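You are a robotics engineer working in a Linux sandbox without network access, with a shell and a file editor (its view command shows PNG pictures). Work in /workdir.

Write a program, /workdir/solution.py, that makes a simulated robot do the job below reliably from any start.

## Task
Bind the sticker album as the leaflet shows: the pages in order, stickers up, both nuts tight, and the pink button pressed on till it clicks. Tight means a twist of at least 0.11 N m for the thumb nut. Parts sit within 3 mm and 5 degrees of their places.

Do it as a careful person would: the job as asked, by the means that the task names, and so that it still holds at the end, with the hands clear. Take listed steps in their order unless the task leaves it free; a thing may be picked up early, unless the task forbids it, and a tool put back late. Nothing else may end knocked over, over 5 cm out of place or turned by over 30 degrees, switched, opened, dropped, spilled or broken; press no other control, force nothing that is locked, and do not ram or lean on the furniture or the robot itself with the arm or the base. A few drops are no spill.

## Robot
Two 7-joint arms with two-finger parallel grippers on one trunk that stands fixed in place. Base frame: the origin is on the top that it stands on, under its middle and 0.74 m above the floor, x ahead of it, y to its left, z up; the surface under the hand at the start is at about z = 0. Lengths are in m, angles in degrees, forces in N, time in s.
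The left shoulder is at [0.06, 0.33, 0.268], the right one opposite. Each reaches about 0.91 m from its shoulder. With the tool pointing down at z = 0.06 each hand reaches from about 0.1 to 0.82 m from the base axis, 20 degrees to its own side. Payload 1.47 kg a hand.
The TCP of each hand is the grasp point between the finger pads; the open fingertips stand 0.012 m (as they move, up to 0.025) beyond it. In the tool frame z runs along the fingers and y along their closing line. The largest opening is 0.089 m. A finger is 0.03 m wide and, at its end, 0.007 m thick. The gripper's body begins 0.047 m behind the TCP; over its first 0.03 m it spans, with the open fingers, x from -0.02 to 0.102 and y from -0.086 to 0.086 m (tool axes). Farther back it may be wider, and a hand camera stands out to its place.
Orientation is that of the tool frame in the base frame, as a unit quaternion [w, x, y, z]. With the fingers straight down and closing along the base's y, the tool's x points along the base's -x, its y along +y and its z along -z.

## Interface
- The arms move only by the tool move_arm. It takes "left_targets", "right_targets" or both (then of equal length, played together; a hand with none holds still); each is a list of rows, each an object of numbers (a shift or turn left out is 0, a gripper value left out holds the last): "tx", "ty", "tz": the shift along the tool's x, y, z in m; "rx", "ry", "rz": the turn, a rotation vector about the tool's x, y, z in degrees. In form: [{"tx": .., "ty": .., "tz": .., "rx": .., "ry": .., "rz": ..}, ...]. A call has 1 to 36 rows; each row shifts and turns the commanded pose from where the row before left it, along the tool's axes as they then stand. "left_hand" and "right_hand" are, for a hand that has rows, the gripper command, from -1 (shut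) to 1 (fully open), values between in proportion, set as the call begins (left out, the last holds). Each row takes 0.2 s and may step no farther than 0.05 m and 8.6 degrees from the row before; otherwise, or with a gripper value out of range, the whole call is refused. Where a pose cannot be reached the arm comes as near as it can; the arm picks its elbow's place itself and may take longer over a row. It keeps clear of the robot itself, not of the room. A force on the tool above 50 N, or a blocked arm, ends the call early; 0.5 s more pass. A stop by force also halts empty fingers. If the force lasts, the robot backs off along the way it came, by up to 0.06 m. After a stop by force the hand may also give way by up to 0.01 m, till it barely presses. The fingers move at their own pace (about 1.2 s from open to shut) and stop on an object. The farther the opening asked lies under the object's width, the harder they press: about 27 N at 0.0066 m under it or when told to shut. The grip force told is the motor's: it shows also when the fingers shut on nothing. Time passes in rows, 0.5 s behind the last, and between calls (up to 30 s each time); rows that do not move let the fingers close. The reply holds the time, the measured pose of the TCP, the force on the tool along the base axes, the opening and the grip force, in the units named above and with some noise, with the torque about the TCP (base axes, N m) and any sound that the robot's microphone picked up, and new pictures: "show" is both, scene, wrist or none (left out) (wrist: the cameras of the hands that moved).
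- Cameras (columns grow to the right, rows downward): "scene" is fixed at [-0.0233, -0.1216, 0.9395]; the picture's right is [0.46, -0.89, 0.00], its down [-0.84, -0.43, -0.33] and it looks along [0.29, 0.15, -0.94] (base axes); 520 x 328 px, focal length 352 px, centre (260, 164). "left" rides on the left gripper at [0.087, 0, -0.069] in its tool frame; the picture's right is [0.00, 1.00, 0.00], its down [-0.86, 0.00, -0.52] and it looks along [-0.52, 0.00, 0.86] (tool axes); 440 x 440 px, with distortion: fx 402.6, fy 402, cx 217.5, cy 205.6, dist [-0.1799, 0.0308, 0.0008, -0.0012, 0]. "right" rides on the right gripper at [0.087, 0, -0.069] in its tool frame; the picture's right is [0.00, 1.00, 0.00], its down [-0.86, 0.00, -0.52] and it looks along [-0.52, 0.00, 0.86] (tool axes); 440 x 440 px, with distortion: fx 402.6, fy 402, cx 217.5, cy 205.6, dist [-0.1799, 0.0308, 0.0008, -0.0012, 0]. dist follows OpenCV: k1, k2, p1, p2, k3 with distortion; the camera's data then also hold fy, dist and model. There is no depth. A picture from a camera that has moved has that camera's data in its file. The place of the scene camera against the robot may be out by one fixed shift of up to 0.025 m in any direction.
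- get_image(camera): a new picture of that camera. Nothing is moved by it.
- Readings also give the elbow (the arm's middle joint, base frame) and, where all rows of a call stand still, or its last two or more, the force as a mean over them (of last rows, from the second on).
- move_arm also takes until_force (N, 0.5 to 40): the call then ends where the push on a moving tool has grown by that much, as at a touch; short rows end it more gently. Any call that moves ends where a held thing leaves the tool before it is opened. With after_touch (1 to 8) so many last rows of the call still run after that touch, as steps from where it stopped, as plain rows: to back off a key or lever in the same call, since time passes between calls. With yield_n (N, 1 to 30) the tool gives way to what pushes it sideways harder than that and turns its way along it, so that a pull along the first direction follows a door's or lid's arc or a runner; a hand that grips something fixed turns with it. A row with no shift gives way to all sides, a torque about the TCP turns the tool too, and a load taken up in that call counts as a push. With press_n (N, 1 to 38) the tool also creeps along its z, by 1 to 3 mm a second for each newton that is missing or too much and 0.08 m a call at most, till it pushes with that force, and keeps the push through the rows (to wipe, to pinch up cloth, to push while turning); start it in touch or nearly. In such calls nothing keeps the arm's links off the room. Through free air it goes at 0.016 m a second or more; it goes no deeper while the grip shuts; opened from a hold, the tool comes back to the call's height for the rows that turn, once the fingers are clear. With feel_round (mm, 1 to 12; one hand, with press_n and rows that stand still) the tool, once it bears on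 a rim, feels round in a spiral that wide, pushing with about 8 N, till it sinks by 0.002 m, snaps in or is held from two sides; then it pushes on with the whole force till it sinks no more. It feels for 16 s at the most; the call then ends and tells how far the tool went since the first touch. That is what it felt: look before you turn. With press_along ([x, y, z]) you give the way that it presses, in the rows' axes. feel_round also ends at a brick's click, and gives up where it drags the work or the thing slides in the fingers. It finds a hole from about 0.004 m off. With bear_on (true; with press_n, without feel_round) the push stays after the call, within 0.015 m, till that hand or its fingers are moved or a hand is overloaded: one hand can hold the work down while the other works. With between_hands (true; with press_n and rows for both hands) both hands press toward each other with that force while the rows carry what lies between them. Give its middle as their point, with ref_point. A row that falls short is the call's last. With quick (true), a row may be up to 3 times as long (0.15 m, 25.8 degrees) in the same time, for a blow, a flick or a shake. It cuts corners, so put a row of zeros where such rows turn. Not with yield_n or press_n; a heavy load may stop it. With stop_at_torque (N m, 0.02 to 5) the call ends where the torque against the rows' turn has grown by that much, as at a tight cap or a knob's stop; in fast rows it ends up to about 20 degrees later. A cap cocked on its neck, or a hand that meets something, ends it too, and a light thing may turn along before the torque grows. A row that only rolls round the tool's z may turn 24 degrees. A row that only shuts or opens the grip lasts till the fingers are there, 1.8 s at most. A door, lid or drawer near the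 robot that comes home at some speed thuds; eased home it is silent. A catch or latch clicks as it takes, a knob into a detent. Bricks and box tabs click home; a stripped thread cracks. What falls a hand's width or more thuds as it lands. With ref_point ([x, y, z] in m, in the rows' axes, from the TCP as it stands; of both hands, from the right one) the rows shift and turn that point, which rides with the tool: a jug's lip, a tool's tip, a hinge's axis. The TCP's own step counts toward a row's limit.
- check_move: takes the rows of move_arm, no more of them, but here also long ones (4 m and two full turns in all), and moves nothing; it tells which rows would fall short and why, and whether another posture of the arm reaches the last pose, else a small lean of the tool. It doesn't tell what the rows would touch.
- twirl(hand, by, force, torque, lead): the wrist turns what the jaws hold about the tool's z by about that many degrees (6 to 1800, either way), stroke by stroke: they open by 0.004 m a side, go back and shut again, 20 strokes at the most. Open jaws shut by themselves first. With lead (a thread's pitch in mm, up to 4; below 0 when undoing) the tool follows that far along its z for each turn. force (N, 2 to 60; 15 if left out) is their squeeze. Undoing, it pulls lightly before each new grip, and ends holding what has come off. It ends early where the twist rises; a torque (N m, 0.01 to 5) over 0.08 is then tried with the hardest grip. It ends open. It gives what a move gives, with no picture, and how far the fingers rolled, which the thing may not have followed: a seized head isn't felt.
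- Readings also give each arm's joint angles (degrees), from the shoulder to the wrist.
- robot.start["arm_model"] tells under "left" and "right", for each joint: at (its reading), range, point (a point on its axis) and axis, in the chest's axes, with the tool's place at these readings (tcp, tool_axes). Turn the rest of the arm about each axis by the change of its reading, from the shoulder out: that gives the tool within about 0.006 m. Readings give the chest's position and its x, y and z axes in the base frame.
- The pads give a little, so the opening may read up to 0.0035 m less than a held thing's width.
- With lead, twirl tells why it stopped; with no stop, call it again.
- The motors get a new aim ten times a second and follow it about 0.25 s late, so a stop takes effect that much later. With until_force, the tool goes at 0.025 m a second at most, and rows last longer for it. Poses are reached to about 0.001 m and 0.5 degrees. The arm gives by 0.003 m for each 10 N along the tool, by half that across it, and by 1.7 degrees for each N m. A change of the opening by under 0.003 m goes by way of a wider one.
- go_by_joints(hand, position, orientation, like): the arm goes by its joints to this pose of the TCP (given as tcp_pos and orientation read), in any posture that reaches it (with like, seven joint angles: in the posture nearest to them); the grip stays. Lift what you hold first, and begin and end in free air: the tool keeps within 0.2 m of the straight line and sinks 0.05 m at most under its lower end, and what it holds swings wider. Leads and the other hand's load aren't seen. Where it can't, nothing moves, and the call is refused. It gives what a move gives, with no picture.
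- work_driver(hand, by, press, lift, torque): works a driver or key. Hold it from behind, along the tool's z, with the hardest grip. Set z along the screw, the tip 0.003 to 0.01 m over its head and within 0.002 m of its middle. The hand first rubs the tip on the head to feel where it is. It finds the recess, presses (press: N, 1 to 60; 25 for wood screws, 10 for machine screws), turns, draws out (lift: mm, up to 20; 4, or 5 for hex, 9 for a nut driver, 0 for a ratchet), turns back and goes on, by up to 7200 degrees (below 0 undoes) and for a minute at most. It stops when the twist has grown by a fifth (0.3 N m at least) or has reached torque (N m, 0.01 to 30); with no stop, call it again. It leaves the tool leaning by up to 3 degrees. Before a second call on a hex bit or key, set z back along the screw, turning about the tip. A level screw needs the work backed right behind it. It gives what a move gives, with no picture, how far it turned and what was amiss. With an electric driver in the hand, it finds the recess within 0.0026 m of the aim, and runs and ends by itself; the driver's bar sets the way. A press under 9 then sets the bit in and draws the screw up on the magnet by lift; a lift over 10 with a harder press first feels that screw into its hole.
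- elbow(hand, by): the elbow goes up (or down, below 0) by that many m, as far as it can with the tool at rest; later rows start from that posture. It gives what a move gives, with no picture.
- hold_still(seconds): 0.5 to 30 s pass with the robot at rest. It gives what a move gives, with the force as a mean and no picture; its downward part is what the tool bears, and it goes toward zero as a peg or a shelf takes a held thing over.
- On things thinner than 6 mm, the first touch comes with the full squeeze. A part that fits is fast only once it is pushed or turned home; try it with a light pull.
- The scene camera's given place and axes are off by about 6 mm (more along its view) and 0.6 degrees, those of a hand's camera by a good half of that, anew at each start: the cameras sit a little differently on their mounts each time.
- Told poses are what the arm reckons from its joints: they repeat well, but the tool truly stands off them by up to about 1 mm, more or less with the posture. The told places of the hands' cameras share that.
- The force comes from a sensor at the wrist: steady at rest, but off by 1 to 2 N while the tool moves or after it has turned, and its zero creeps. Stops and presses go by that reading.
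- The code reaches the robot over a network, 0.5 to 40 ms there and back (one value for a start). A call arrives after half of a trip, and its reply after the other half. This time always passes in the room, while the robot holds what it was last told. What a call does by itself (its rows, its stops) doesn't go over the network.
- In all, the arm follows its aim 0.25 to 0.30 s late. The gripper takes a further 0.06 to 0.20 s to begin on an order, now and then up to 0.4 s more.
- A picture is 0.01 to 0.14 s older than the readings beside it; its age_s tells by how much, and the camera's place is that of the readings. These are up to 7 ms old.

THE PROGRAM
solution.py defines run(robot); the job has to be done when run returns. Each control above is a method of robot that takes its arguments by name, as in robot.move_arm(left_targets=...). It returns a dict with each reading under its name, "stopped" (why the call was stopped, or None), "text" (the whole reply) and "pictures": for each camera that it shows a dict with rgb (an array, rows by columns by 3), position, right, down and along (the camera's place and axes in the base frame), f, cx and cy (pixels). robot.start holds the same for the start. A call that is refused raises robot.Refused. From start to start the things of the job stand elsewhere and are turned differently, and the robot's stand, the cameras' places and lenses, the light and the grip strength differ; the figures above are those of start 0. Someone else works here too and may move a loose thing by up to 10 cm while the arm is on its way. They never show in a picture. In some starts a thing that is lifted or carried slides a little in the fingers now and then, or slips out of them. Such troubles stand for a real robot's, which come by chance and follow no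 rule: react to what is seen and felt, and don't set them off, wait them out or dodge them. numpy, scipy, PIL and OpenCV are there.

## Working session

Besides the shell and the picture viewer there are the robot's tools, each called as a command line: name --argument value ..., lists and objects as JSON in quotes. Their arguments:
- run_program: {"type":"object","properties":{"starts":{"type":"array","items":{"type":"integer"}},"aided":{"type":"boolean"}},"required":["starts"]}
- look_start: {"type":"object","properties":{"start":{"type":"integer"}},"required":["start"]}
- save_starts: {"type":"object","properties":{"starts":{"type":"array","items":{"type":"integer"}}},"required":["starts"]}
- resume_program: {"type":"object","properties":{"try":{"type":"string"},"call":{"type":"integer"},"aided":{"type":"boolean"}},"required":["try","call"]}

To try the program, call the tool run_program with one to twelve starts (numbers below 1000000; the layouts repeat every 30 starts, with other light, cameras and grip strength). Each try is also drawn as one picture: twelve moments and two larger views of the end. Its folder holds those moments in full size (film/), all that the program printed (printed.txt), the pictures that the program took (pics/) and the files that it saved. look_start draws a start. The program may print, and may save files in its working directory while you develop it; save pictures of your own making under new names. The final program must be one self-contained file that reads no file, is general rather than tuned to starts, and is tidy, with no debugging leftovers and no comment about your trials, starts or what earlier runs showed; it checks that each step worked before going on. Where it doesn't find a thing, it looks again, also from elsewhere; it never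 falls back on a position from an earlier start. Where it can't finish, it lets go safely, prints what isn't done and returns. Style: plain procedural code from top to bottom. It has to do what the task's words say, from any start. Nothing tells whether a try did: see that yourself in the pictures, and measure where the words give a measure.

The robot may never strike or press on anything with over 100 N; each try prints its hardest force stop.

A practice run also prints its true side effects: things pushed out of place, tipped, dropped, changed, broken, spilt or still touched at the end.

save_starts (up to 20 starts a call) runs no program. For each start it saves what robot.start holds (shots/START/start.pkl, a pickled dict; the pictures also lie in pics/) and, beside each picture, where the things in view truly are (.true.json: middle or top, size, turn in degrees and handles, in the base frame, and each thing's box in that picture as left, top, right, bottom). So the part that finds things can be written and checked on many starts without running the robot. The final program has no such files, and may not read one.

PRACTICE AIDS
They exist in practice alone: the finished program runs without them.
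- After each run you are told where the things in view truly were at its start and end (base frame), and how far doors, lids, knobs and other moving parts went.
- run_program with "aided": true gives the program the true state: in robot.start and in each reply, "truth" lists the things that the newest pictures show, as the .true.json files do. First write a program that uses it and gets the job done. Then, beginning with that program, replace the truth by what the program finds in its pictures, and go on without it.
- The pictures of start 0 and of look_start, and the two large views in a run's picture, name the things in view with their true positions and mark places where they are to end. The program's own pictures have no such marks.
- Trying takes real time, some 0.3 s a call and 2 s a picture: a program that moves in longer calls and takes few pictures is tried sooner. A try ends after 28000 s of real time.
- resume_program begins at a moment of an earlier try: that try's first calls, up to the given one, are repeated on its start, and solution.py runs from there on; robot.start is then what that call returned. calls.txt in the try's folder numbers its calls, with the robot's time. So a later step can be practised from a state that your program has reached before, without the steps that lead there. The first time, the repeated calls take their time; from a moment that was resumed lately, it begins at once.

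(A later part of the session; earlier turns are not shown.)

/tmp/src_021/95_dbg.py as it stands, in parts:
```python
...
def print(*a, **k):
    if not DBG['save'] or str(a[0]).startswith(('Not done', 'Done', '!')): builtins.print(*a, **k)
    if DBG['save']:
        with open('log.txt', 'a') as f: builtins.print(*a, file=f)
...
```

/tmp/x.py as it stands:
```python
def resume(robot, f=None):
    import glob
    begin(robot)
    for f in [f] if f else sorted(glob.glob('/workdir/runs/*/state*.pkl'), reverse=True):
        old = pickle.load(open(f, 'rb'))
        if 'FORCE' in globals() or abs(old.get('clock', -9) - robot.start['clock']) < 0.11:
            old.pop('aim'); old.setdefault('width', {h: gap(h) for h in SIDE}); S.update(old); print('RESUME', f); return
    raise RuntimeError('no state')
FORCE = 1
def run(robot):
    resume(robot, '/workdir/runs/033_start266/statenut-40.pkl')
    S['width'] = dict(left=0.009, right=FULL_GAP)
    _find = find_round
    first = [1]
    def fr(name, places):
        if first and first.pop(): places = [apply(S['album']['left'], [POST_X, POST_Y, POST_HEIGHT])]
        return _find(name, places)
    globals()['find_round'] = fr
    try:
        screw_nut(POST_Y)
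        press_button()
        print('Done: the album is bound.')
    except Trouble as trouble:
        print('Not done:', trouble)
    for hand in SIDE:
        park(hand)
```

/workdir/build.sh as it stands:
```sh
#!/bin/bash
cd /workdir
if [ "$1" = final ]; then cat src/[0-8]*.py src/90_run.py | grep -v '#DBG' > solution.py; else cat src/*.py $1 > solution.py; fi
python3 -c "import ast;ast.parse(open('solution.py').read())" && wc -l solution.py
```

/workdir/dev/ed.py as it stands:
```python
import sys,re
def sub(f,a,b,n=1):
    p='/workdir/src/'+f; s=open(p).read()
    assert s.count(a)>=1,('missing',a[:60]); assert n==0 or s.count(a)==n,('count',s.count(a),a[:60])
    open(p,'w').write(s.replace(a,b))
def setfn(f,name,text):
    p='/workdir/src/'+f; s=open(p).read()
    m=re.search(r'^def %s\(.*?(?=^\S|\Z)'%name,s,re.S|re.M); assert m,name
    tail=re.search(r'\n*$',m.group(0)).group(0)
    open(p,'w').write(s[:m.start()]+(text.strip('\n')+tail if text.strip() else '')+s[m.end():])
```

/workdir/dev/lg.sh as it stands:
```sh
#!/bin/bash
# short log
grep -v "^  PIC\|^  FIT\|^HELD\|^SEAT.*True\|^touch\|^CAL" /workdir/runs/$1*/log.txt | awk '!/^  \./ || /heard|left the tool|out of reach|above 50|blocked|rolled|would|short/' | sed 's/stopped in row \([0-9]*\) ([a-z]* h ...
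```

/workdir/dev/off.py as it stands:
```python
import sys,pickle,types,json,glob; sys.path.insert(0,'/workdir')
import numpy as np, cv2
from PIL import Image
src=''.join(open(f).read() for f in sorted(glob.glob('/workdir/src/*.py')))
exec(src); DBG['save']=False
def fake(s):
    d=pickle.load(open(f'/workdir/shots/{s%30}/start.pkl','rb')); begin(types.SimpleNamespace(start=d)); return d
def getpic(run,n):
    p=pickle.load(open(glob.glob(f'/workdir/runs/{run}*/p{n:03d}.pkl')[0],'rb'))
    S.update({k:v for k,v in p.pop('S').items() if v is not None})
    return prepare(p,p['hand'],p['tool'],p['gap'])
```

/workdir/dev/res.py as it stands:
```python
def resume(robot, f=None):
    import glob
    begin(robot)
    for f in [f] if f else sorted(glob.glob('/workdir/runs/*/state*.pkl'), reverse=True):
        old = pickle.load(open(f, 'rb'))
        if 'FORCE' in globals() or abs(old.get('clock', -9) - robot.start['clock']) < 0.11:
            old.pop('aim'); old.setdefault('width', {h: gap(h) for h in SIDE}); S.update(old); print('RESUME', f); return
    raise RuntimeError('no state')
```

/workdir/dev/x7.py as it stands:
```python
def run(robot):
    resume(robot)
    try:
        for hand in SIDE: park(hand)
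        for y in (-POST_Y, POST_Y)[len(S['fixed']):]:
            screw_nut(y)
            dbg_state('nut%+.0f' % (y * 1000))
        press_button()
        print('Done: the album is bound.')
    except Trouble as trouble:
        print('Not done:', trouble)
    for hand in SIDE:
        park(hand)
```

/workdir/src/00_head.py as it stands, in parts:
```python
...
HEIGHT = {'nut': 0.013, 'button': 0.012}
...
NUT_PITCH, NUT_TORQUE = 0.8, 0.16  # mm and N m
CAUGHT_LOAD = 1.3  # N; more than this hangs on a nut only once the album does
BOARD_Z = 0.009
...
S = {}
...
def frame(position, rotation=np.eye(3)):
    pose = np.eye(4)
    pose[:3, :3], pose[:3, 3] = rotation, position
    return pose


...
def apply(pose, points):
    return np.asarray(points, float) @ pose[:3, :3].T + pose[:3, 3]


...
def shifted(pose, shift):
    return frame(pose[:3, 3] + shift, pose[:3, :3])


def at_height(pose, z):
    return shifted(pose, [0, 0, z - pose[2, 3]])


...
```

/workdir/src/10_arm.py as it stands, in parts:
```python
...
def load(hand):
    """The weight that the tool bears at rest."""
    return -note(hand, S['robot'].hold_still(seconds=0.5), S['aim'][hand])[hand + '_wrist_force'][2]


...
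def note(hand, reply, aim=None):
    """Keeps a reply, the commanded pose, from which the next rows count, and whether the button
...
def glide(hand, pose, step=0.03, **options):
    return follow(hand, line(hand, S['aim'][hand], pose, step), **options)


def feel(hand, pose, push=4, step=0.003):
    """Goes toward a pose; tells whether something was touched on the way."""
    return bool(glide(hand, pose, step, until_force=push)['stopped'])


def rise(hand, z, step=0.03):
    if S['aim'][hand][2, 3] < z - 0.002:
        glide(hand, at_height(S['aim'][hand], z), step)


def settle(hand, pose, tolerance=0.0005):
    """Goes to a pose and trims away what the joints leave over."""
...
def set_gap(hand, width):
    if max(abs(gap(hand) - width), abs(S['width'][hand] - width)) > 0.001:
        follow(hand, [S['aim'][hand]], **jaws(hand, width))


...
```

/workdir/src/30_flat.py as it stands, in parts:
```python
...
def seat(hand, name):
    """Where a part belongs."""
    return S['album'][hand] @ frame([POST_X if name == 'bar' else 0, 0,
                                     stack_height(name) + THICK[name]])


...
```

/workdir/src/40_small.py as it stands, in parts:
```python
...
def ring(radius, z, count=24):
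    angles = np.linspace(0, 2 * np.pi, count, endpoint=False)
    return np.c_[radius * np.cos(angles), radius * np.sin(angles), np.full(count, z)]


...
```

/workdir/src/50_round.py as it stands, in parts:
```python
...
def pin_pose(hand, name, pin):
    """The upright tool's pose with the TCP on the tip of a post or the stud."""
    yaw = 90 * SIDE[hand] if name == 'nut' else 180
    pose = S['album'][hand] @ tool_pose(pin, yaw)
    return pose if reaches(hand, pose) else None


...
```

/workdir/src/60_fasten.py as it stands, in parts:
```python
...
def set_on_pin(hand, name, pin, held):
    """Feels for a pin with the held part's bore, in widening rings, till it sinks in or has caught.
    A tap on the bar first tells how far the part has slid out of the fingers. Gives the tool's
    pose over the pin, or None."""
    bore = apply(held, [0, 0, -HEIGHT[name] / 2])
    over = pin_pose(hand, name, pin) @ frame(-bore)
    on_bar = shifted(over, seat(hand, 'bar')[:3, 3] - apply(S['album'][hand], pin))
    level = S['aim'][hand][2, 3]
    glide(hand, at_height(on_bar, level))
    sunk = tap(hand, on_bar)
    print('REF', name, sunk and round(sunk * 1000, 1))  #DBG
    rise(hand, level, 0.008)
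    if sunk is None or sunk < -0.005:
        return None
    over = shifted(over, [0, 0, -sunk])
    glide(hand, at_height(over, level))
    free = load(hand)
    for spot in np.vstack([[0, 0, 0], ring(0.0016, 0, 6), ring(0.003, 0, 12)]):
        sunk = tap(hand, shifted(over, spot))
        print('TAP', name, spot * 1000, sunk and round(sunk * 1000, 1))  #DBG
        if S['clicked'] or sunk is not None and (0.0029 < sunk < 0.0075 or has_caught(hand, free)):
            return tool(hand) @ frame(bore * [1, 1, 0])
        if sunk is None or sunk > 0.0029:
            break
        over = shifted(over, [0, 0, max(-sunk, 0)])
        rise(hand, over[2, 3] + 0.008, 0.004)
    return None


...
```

```bash
cd /workdir && grep -v "^  FIT\|rise<travel\|swing<travel\|travel<measure\|settle<" runs/036_start266/log.txt | sed 's/stopped in row \([0-9]*\) ([a-z]* hand): the force on the tool changed.*/TOUCH/; s/np.float64//g; s/el[-0-9.]* J4,7=[-0-9,]* J5,6=[-0-9,]*//; s/ e \(None\|\[[^]]*\]\)//' | cut -c1-150 | head -60; cat dev/p.py
```

```text
RESUME /workdir/runs/033_start266/statenut-40.pkl
  .1 665s l set_gap<measure_round [389.0 153.1 100.4] y90 s0 F [0.1, 0.1, 0.0] g88.8/0  
  .5 670s l look<measure_round [389.1 151.7 110.6] y152 s0 F [0.0, 0.1, 0.5] g88.8/0  
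  PIC 1
  .9 674s l look<measure_round [389.6 151.1 110.7] y-163 s0 F [-0.2, 0.0, 0.7] g88.8/0  
  PIC 2
  .13 679s l look<measure_round [389.4 151.8 110.8] y107 s0 F [0.1, -0.2, 0.2] g88.8/0  
  PIC 3
ROUND nut [1, 2, 3] [385.7 164.5  51.1] tilt 6 to -14 err 0.11 cost 1.2 next ((13.3), 65) [1.0, 1.0, 1.0]
PLAN nut -4.71 left yaw 150 lean 0 put None held [ 0.   0.  19.8] left 0
  .14 684s l set_gap<pick_round [389.5 151.7 110.7] y107 s0 F [0.2, 0.0, 0.4] g27.7/0  
  .17 688s l travel<pick_round [385.6 164.7 115.8] y150 s0 F [0.2, 0.0, 0.7] g27.7/0  
  .19 691s l feel<grip_round [385.6 164.2 71.0] y150 s0 F [-0.1, 0.0, -0.1] g27.7/0  
  .20 692s l set_gap<grip_round [385.6 164.3 71.0] y150 s0 F [0.0, 0.5, -0.1] g18.5/23  
  .21 694s l rise<grip_round [385.5 164.7 82.7] y150 s0 F [-0.3, 0.0, -1.8] g18.5/23  
LOW [] 11
  .22 696s l carry_low<put_on_pin [389.9 151.1 85.0] y90 s0 F [0.3, -0.3, -1.8] g18.5/24  
  .23 697s l set_on_pin<put_on_pin [389.0 111.3 84.6] y90 s0 F [0.5, 0.0, -1.9] g18.5/23  
  .27 701s l feel<tap [390.1 111.0 71.7] y90 s0 F [0.2, 0.1, 0.4] g18.5/23  TOUCH
REF nut -8.6
  .28 702s l rise<set_on_pin [389.2 111.4 85.0] y90 s0 F [0.2, -0.6, -1.6] g18.5/23  
  .29 703s l rise<carry_low [389.8 110.8 90.3] y90 s0 F [0.3, -0.4, -1.7] g18.5/23  
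LOW [] 11
  .30 705s l carry_low<put_on_pin [374.5 -36.3 61.6] y130 s0 F [-4.0, 8.6, 22.7] g18.5/23  
  .33 712s l travel<carry_low [371.8 -35.2 61.7] y130 s0 F [0.0, 0.1, 1.3] g18.5/22  TOUCH
  .34 713s l feel<lay_down [372.0 -35.0 61.7] y130 s0 F [-0.3, 0.5, 0.7] g18.5/23  TOUCH
  .35 714s l set_gap<lay_down [372.0 -35.0 61.6] y130 s0 F [0.0, -0.3, -0.1] g30.5/0  
  .36 715s l rise<lay_down [372.6 -34.7 92.2] y130 s0 F [-0.2, -0.2, -0.2] g30.5/0  
  .37 717s l set_gap<measure_round [372.6 -34.7 92.0] y130 s0 F [-0.2, -0.3, -0.2] g88.8/0  
  .41 722s l look<measure_round [389.7 151.9 110.4] y151 s0 F [0.0, 0.0, -0.1] g88.8/0  
  PIC 4
  .44 725s l look<sightings [372.8 -24.7 300.3] y90 s0 F [0.3, 0.0, -0.4] g88.8/0  
  PIC 5
  .45 729s l swing<park [469.9 559.6 381.9] y90 s0 F [0.3, -0.2, -0.3] g88.8/0  
  .48 733s r look<measure_round [370.9 -25.5 81.2] y-135 s0 F [-0.2, -0.7, 0.2] g88.8/0  
  PIC 6
  .51 738s r look<sightings [373.0 244.2 299.7] y-90 s0 F [-0.2, -0.6, 0.3] g88.8/0  
  PIC 7
  .54 743s r look<measure_round [332.8 -142.6 80.0] y-146 s0 F [-0.2, -0.5, 0.3] g88.8/0  
  PIC 8
  .58 747s r look<measure_round [370.3 -71.4 80.1] y-140 s0 F [-0.2, -0.6, 0.3] g88.8/0  
  PIC 9
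  .59 748s r rise<park [370.6 -71.0 149.7] y-140 s0 F [-0.1, -0.6, 0.6] g88.8/0  
  .60 751s r swing<park [469.8 -339.9 380.3] y-90 s0 F [-0.5, -0.6, 0.4] g88.8/0  
  .62 755s l look<sightings [238.3 110.1 300.2] y-0 s0 F [1.0, 0.0, -0.7] g88.8/0  
  PIC 10
  .63 758s l swing<park [469.7 560.2 380.2] y90 s0 F [0.3, 0.0, -0.2] g88.8/0  
  .66 763s r look<measure_round [393.6 -48.3 80.1] y-140 s0 F [-0.2, -0.6, 0.5] g88.8/0  
  PIC 11
  .67 764s r rise<park [393.0 -49.2 149.8] y-140 s0 F [0.0, -0.4, 0.1] g88.8/0  
  .68 766s r swing<park [470.0 -340.1 379.5] y-90 s0 F [-0.3, -0.3, 0.3] g88.8/0  
  .70 771s l look<sightings [357.1 110.0 249.8] y-180 s0 F [-0.1, 0.1, 0.4] g88.8/0  
  PIC 12
  .71 775s l swing<park [470.0 560.4 380.9] y90 s0 F [0.2, -0.2, -0.2] g88.8/0  
  .74 779s r look<measure_round [361.0 -50.8 80.0] y-137 s0 F [-0.2, -0.6, 0.7] g88.8/0  
  PIC 13
  .78 784s r look<measure_round [361.7 -50.8 80.1] y-92 s0 F [-0.3, -0.5, 0.4] g88.8/0  
  PIC 14
  .82 789s r look<measure_round [361.7 -51.0 80.1] y178 s0 F [0.1, -0.4, 0.0] g88.8/0  
  PIC 15
import sys,pickle,glob,numpy as np,cv2
from PIL import Image
# p.py out cols scale run:n ...
out,cols,sc=sys.argv[1],int(sys.argv[2]),float(sys.argv[3]); ims=[]
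for a in sys.argv[4:]:
    r,n=a.split(':'); p=pickle.load(open(glob.glob(f'/workdir/runs/{r}/p{int(n):03d}.pkl')[0],'rb'))
    im=cv2.resize(np.ascontiguousarray(p['rgb']),None,fx=sc,fy=sc,interpolation=cv2.INTER_CUBIC if sc>1 else cv2.INTER_AREA)
    cv2.putText(im,a+' '+p['hand'][0],(5,16),0,0.5,(255,0,0),1); ims.append(im)
while len(ims)%cols: ims.append(ims[0]*0)
Image.fromarray(np.vstack([np.hstack(ims[i:i+cols]) for i in range(0,len(ims),cols)])).save(out)
```

```bash
cd /workdir && python3 dev/p.py /tmp/a.png 3 0.9 036_start266:1 036_start266:2 036_start266:3 033_start266:58 033_start266:59 033_start266:60; sed -n '368,378p' runs/033_start266/calls.txt
```

```text
368 654.5 s move_arm
369 655.2 s move_arm
370 655.9 s move_arm
371 656.7 s move_arm
372 659.9 s move_arm
373 661.6 s move_arm
374 663.3 s move_arm
375 664.2 s move_arm
376 665.7 s go_by_joints
377 666.4 s move_arm
378 668.7 s go_by_joints
```

View /tmp/a.png

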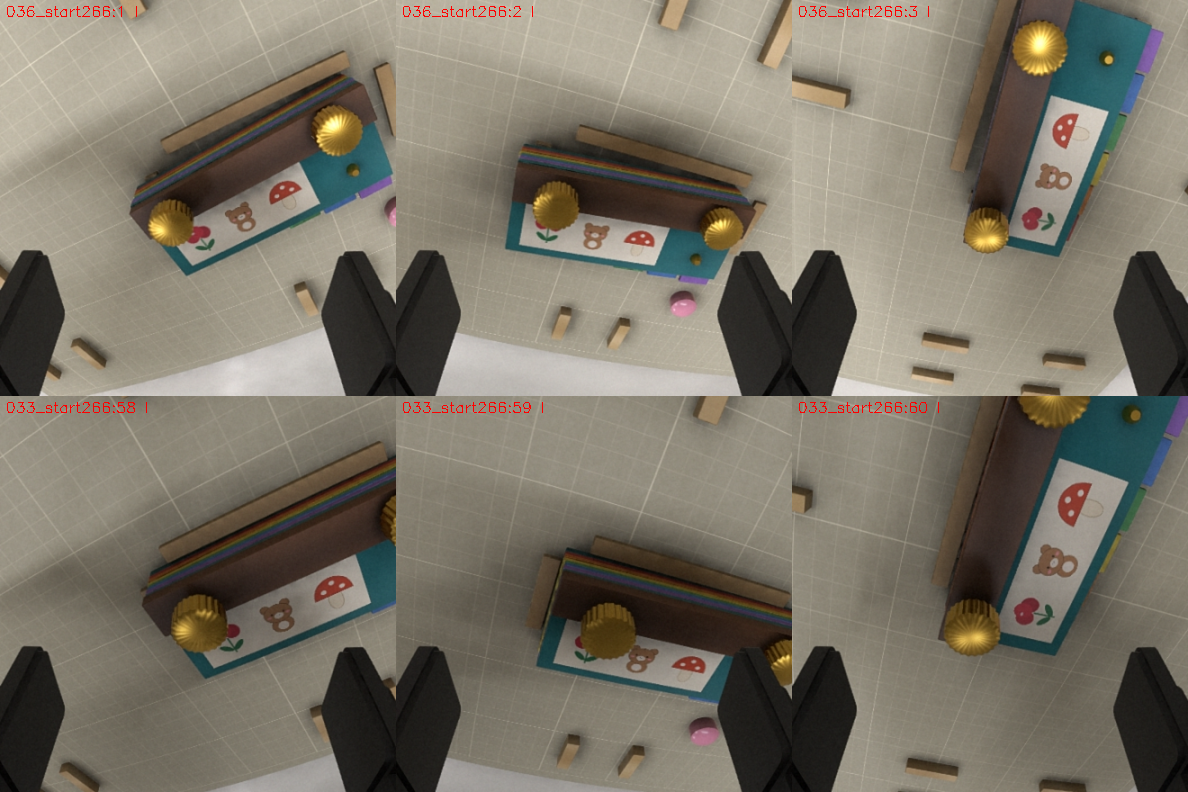

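```bash
cd /workdir && grep -n "^STATE" runs/033_start244/log.txt; cat > dev/x9.py <<'E'
_set, _tap = set_on_pin, tap
CASE = dict(n=0, taps=0)
def set_on_pin(hand, name, pin, held):
    CASE['n'] += 1; CASE['taps'] = 0
    if CASE['n'] == 2:
        held = shifted(held, [0.0028, 0, 0])
    pose = _set(hand, name, pin, held)
    if CASE['n'] in (1, 3) and pose is not None:
        print('FAKE drop on pin'); set_gap(hand, 0.03); return None
    return pose
def tap(hand, pose):
    CASE['taps'] += 1
    if name_is_button() and CASE['taps'] == 2 and CASE['n'] == 3:
        settle(hand, shifted(pose, [0, 0, 0.008])); glide(hand, shifted(pose, [0, 0, -0.001]), 0.002); return 0.004
    sunk = _tap(hand, pose)
    if CASE['n'] == 2 and CASE['taps'] > 1 and sunk is not None and sunk > 0.0029:
        print('FAKE shallow'); return 0.001
    return sunk
def name_is_button(): return len(S['fixed']) == 2
E
cat dev/res.py dev/x9.py dev/x7.py > /tmp/x.py; ./build.sh /tmp/x.py
```

```text
59:STATE cal at call 33
340:STATE  at call 217
414:STATE nut-40 at call 281
482:STATE nut+40 at call 338
1717 solution.py
```

resume_program --try "033_start244" --call 217 --aided true

```text
start 244: the program ran to its end; ended at 963 s after 272 calls; force stops 0; side effects: none; picture: runs/037_start244/film.png
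truly, at the start (base frame, m): sticker page middle [0.371, -0.164, 0.018], turned -90.0 degrees; sticker page middle [0.471, 0.286, 0.018], turned -90.0 degrees; sticker page middle [0.271, -0.164, 0.018], turned -90.0 degrees; sticker page middle [0.271, 0.286, 0.018], turned -90.0 degrees; sticker page middle [0.471, -0.164, 0.018], turned -90.0 degrees; sticker page middle [0.371, 0.286, 0.018], turned -90.0 degrees; album cover middle [0.482, 0.061, 0.021], turned -90.0 degrees; spine bar middle [0.257, 0.061, 0.02], turned -90.0 degrees; thumb nut middle [0.327, -0.035, 0.016], turned -92.0 degrees; thumb nut middle [0.224, 0.091, 0.016], turned 73.0 degrees; press button middle [0.367, -0.063, 0.015], turned 144.0 degrees; album back middle [0.372, 0.061, 0.027], turned -90.0 degrees; cream project board middle [0.372, 0.061, 0.009], turned -90.0 degrees; sticker album leaflet middle [0.65, -0.005, 0.133], turned -90.0 degrees
truly, at the end (base frame, m): sticker page middle [0.369, 0.061, 0.014], turned -90.0 degrees; sticker page middle [0.368, 0.061, 0.017], turned -90.0 degrees; sticker page middle [0.369, 0.06, 0.019], turned -90.0 degrees; sticker page middle [0.369, 0.06, 0.022], turned -90.0 degrees; sticker page middle [0.368, 0.061, 0.024], turned -90.0 degrees; sticker page middle [0.369, 0.06, 0.027], turned -90.0 degrees; album cover middle [0.372, 0.06, 0.031], turned -90.0 degrees; spine bar middle [0.389, 0.06, 0.034], turned -90.0 degrees; thumb nut middle [0.389, 0.101, 0.043], turned -66.0 degrees; thumb nut middle [0.39, 0.021, 0.043], turned -23.0 degrees; press button middle [0.36, 0.018, 0.037], turned 103.0 degrees; ball of twine middle [0.712, -0.45, 0.035], turned 90.0 degrees
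Done: the album is bound.
```

```bash
cd /workdir && dev/lg.sh 037_start244 130 | head -70
```

```text
RESUME /workdir/runs/033_start244/state.pkl
ROUND nut [2, 3, 4] [223.7  90.4  15.6] tilt 2 to -29 err 0.08 cost -4.8 next ((7.2), 53) [1.0, 1.0, 1.0]
PLAN nut -4.37 left yaw 165 lean 0 put None held [-0.   0.  19.3] left 0
LOW [] 15
REF nut 0.6
TAP nut [0. 0. 0.] 3.9
FAKE drop on pin
ROUND nut [5, 6, 7] [388.8  20.2  48.1] tilt 3 to -37 err 0.16 cost 19.8 next ((32.2), 61) [1.0, 1.0, 1.0]
ON PIN nut [ 16.85 -40.5   35.42]
  .59 416s l turn_tight<screw_nut [388.2 21.4 65.7] y90 s0 e None F [-0.1, -0.1, 0.5] g28.8/0 el0.28 J4,7=132,-38 J5,6=-13,37 fing
  .64 468s l turn_tight<screw_nut [388.2 20.6 63.8] y90 s0 e None F [-0.2, 0.1, -0.2] g28.8/0 el0.28 J4,7=132,-38 J5,6=-12,36 fing
  .70 531s l turn_tight<screw_nut [389.0 21.2 64.3] y90 s1 e None F [-0.2, 0.2, 0.2] g28.8/0 el0.28 J4,7=133,-37 J5,6=-12,35 finge
  .73 545s l turn_tight<screw_nut [388.5 19.3 66.0] y81 s0 e None F [-0.5, 0.1, -0.3] g28.8/0 el0.28 J4,7=132,-47 J5,6=-13,37 fing
HOME 0.0 False
STATE nut-40 at call 78
ROUND nut [9, 10, 11] [327.  -35.1  16. ] tilt 0 to 43 err 0.08 cost -4.6 next ((9.6), 52) [1.0, 1.0, 1.0]
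PLAN nut -4.77 right yaw -135 lean 0 put None held [ 0.  0. 19.] left 0
LOW [] 11
REF nut -0.1
TAP nut [0. 0. 0.] 0.4
LOAD 0.0
TAP nut [1.6 0.  0. ] 0.4
LOAD 0.1
FAKE shallow
TAP nut [0.8  1.39 0.  ] 1.0
LOAD 0.8
TAP nut [-0.8   1.39  0.  ] 2.7
LOAD 0.5
TAP nut [-1.6  0.   0. ] 1.0
LOAD 0.9
TAP nut [-0.8  -1.39  0.  ] -0.7
LOAD 1.8
  .166 705s r turn_tight<screw_nut [389.1 100.3 65.3] y90 s0 e None F [-0.1, -0.1, 0.1] g28.4/0 el-0.17 J4,7=111,134 J5,6=12,44 fi
  .173 754s r turn_tight<screw_nut [389.0 101.0 65.9] y90 s1 e None F [-0.2, -0.1, -0.2] g28.8/0 el-0.17 J4,7=110,134 J5,6=13,45 f
  .180 804s r turn_tight<screw_nut [389.1 100.8 65.2] y90 s1 e None F [0.0, 0.1, -0.2] g28.8/0 el-0.17 J4,7=110,135 J5,6=12,45 fin
  .183 823s r turn_tight<screw_nut [389.5 100.7 64.8] y-112 s0 e None F [0.0, -0.1, 0.3] g28.8/0 el-0.20 J4,7=111,-10 J5,6=-7,43 f
HOME 0.2 False
STATE nut+40 at call 188
ROUND button [12, 14] [578.1   1.2  39. ] tilt 57 to -161 err 0.31 cost 39.4 next ((40.9), 12) [1.0, 1.0]
ROUND button [12, 14] [578.1   1.2  39. ] tilt 57 to -161 err 0.31 cost 39.4 next ((40.9), 12) [1.0, 1.0]
ROUND button [17, 18, 19] [366.9 -63.3  15.4] tilt 1 to 2 err 0.12 cost 1.1 next ((14.0), 53) [1.0, 1.0, 1.0]
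PLAN button -4.72 right yaw -135 lean 0 put None held [ 0.   0.  19.7] left 0
LOW [] 10
REF button -0.2
TAP button [0. 0. 0.] 4.0
FAKE drop on pin
ROUND button [20, 21, 22] [359.7  17.5  38.4] tilt 5 to 137 err 0.20 cost 23.1 next ((27.6), 47) [1.0, 1.0, 1.0]
ON PIN button [-12.27 -43.08  25.76]
  .269 958s l feel<press_on [359.7 17.8 66.2] y-180 s0 e [-0.   0.3  0. ] F [0.4, 0.2, 0.9] g0.0/22 el0.27 J4,7=136,50 J5,6=-4,35 
HOME -0.4 True
Done: the album is bound.
```

```bash
cd /workdir && cat > dev/x10.py <<'E'
_set = set_on_pin
def ld(hand, s):
    return -note(hand, S['robot'].hold_still(seconds=s), S['aim'][hand])[hand + '_wrist_force'][2]
def set_on_pin(hand, name, pin, held):
    bore = apply(held, [0, 0, -HEIGHT[name] / 2])
    over = pin_pose(hand, name, pin) @ frame(-bore)
    on_bar = shifted(over, seat(hand, 'bar')[:3, 3] - apply(S['album'][hand], pin))
    level = S['aim'][hand][2, 3]
    glide(hand, at_height(on_bar, level))
    free = ld(hand, 1.5); out = []
    for k in range(10):
        tap(hand, shifted(on_bar, ring(0.0016, 0, 10)[k]))
        rise(hand, S['aim'][hand][2, 3] + 0.008, 0.004)
        out.append((ld(hand, 0.5) - free, ld(hand, 1.5) - free))
    print('! FREE', hand, np.array(out).T)
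    rise(hand, level, 0.008)
    pose = _set(hand, name, pin, held)
    touch = S['aim'][hand]; out = []
    for up in (0.005, 0.008, 0.008, 0.011):
        rise(hand, touch[2, 3] + up, 0.004)
        out.append((ld(hand, 0.5) - free, ld(hand, 1.5) - free))
        feel(hand, touch, 6, 0.001)
    print('! CAUGHT', hand, np.array(out).T)
    return pose
def press_button(): pass
E
cat dev/res.py dev/x10.py dev/x7.py > /tmp/x.py; ./build.sh /tmp/x.py
```

```text
1723 solution.py
```

resume_program --try "033_start244" --call 217 --aided true

```text
start 244: the program ran to its end; ended at 978 s after 278 calls; force stops 0; side effects: none; picture: runs/038_start244/film.png
truly, at the start (base frame, m): sticker page middle [0.371, -0.164, 0.018], turned -90.0 degrees; sticker page middle [0.471, 0.286, 0.018], turned -90.0 degrees; sticker page middle [0.271, -0.164, 0.018], turned -90.0 degrees; sticker page middle [0.271, 0.286, 0.018], turned -90.0 degrees; sticker page middle [0.471, -0.164, 0.018], turned -90.0 degrees; sticker page middle [0.371, 0.286, 0.018], turned -90.0 degrees; album cover middle [0.482, 0.061, 0.021], turned -90.0 degrees; spine bar middle [0.257, 0.061, 0.02], turned -90.0 degrees; thumb nut middle [0.327, -0.035, 0.016], turned -92.0 degrees; thumb nut middle [0.224, 0.091, 0.016], turned 73.0 degrees; press button middle [0.367, -0.063, 0.015], turned 144.0 degrees; album back middle [0.372, 0.061, 0.027], turned -90.0 degrees; cream project board middle [0.372, 0.061, 0.009], turned -90.0 degrees; sticker album leaflet middle [0.65, -0.005, 0.133], turned -90.0 degrees
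truly, at the end (base frame, m): sticker page middle [0.368, 0.061, 0.014], turned -89.0 degrees; sticker page middle [0.368, 0.061, 0.017], turned -89.0 degrees; sticker page middle [0.369, 0.06, 0.019], turned -89.0 degrees; sticker page middle [0.369, 0.06, 0.022], turned -89.0 degrees; sticker page middle [0.368, 0.06, 0.024], turned -89.0 degrees; sticker page middle [0.368, 0.06, 0.027], turned -89.0 degrees; album cover middle [0.372, 0.06, 0.031], turned -89.0 degrees; spine bar middle [0.389, 0.06, 0.034], turned -89.0 degrees; thumb nut middle [0.389, 0.101, 0.043], turned -69.0 degrees; thumb nut middle [0.39, 0.021, 0.043], turned -18.0 degrees; press button middle [0.367, -0.063, 0.015], turned 144.0 degrees; ball of twine middle [0.712, -0.45, 0.035], turned 90.0 degrees
! FREE left [[ 0.2 -0.3  0.1 -0.1  0.2 -0.3  0.1 -0.1  0.1 -0.5]
 [ 0.1 -0.2 -0.1  0.2  0.2 -0.2  0.  -0.1  0.3 -0.4]]
! CAUGHT left [[1.1 1.  1.2 1. ]
 [1.1 0.9 1.3 0.8]]
! FREE right [[-0.4 -0.6 -0.5 -0.6 -0.4 -0.6 -0.8 -0.5 -0.8 -0.6]
 [-0.3 -0.7 -0.5 -0.8 -0.5 -0.8 -0.5 -0.6 -0.8 -0.6]]
! CAUGHT right [[1.  0.9 1.  0.6]
 [1.  0.6 1.1 0.7]]
Done: the album is bound.
```

```bash
cd /workdir && python3 - <<'E'
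exec(open('dev/ed.py').read())
sub('00_head.py',"CAUGHT_LOAD = 1.3  #","CAUGHT_LOAD = 0.6  #")
sub('60_fasten.py',"""    over = shifted(over, [0, 0, -sunk])
    glide(hand, at_height(over, level))
    free = load(hand)
""","""    over, free = shifted(over, [0, 0, -sunk]), load(hand)
    glide(hand, at_height(over, level))
""")
E
./build.sh
```

```text
1676 solution.py
```

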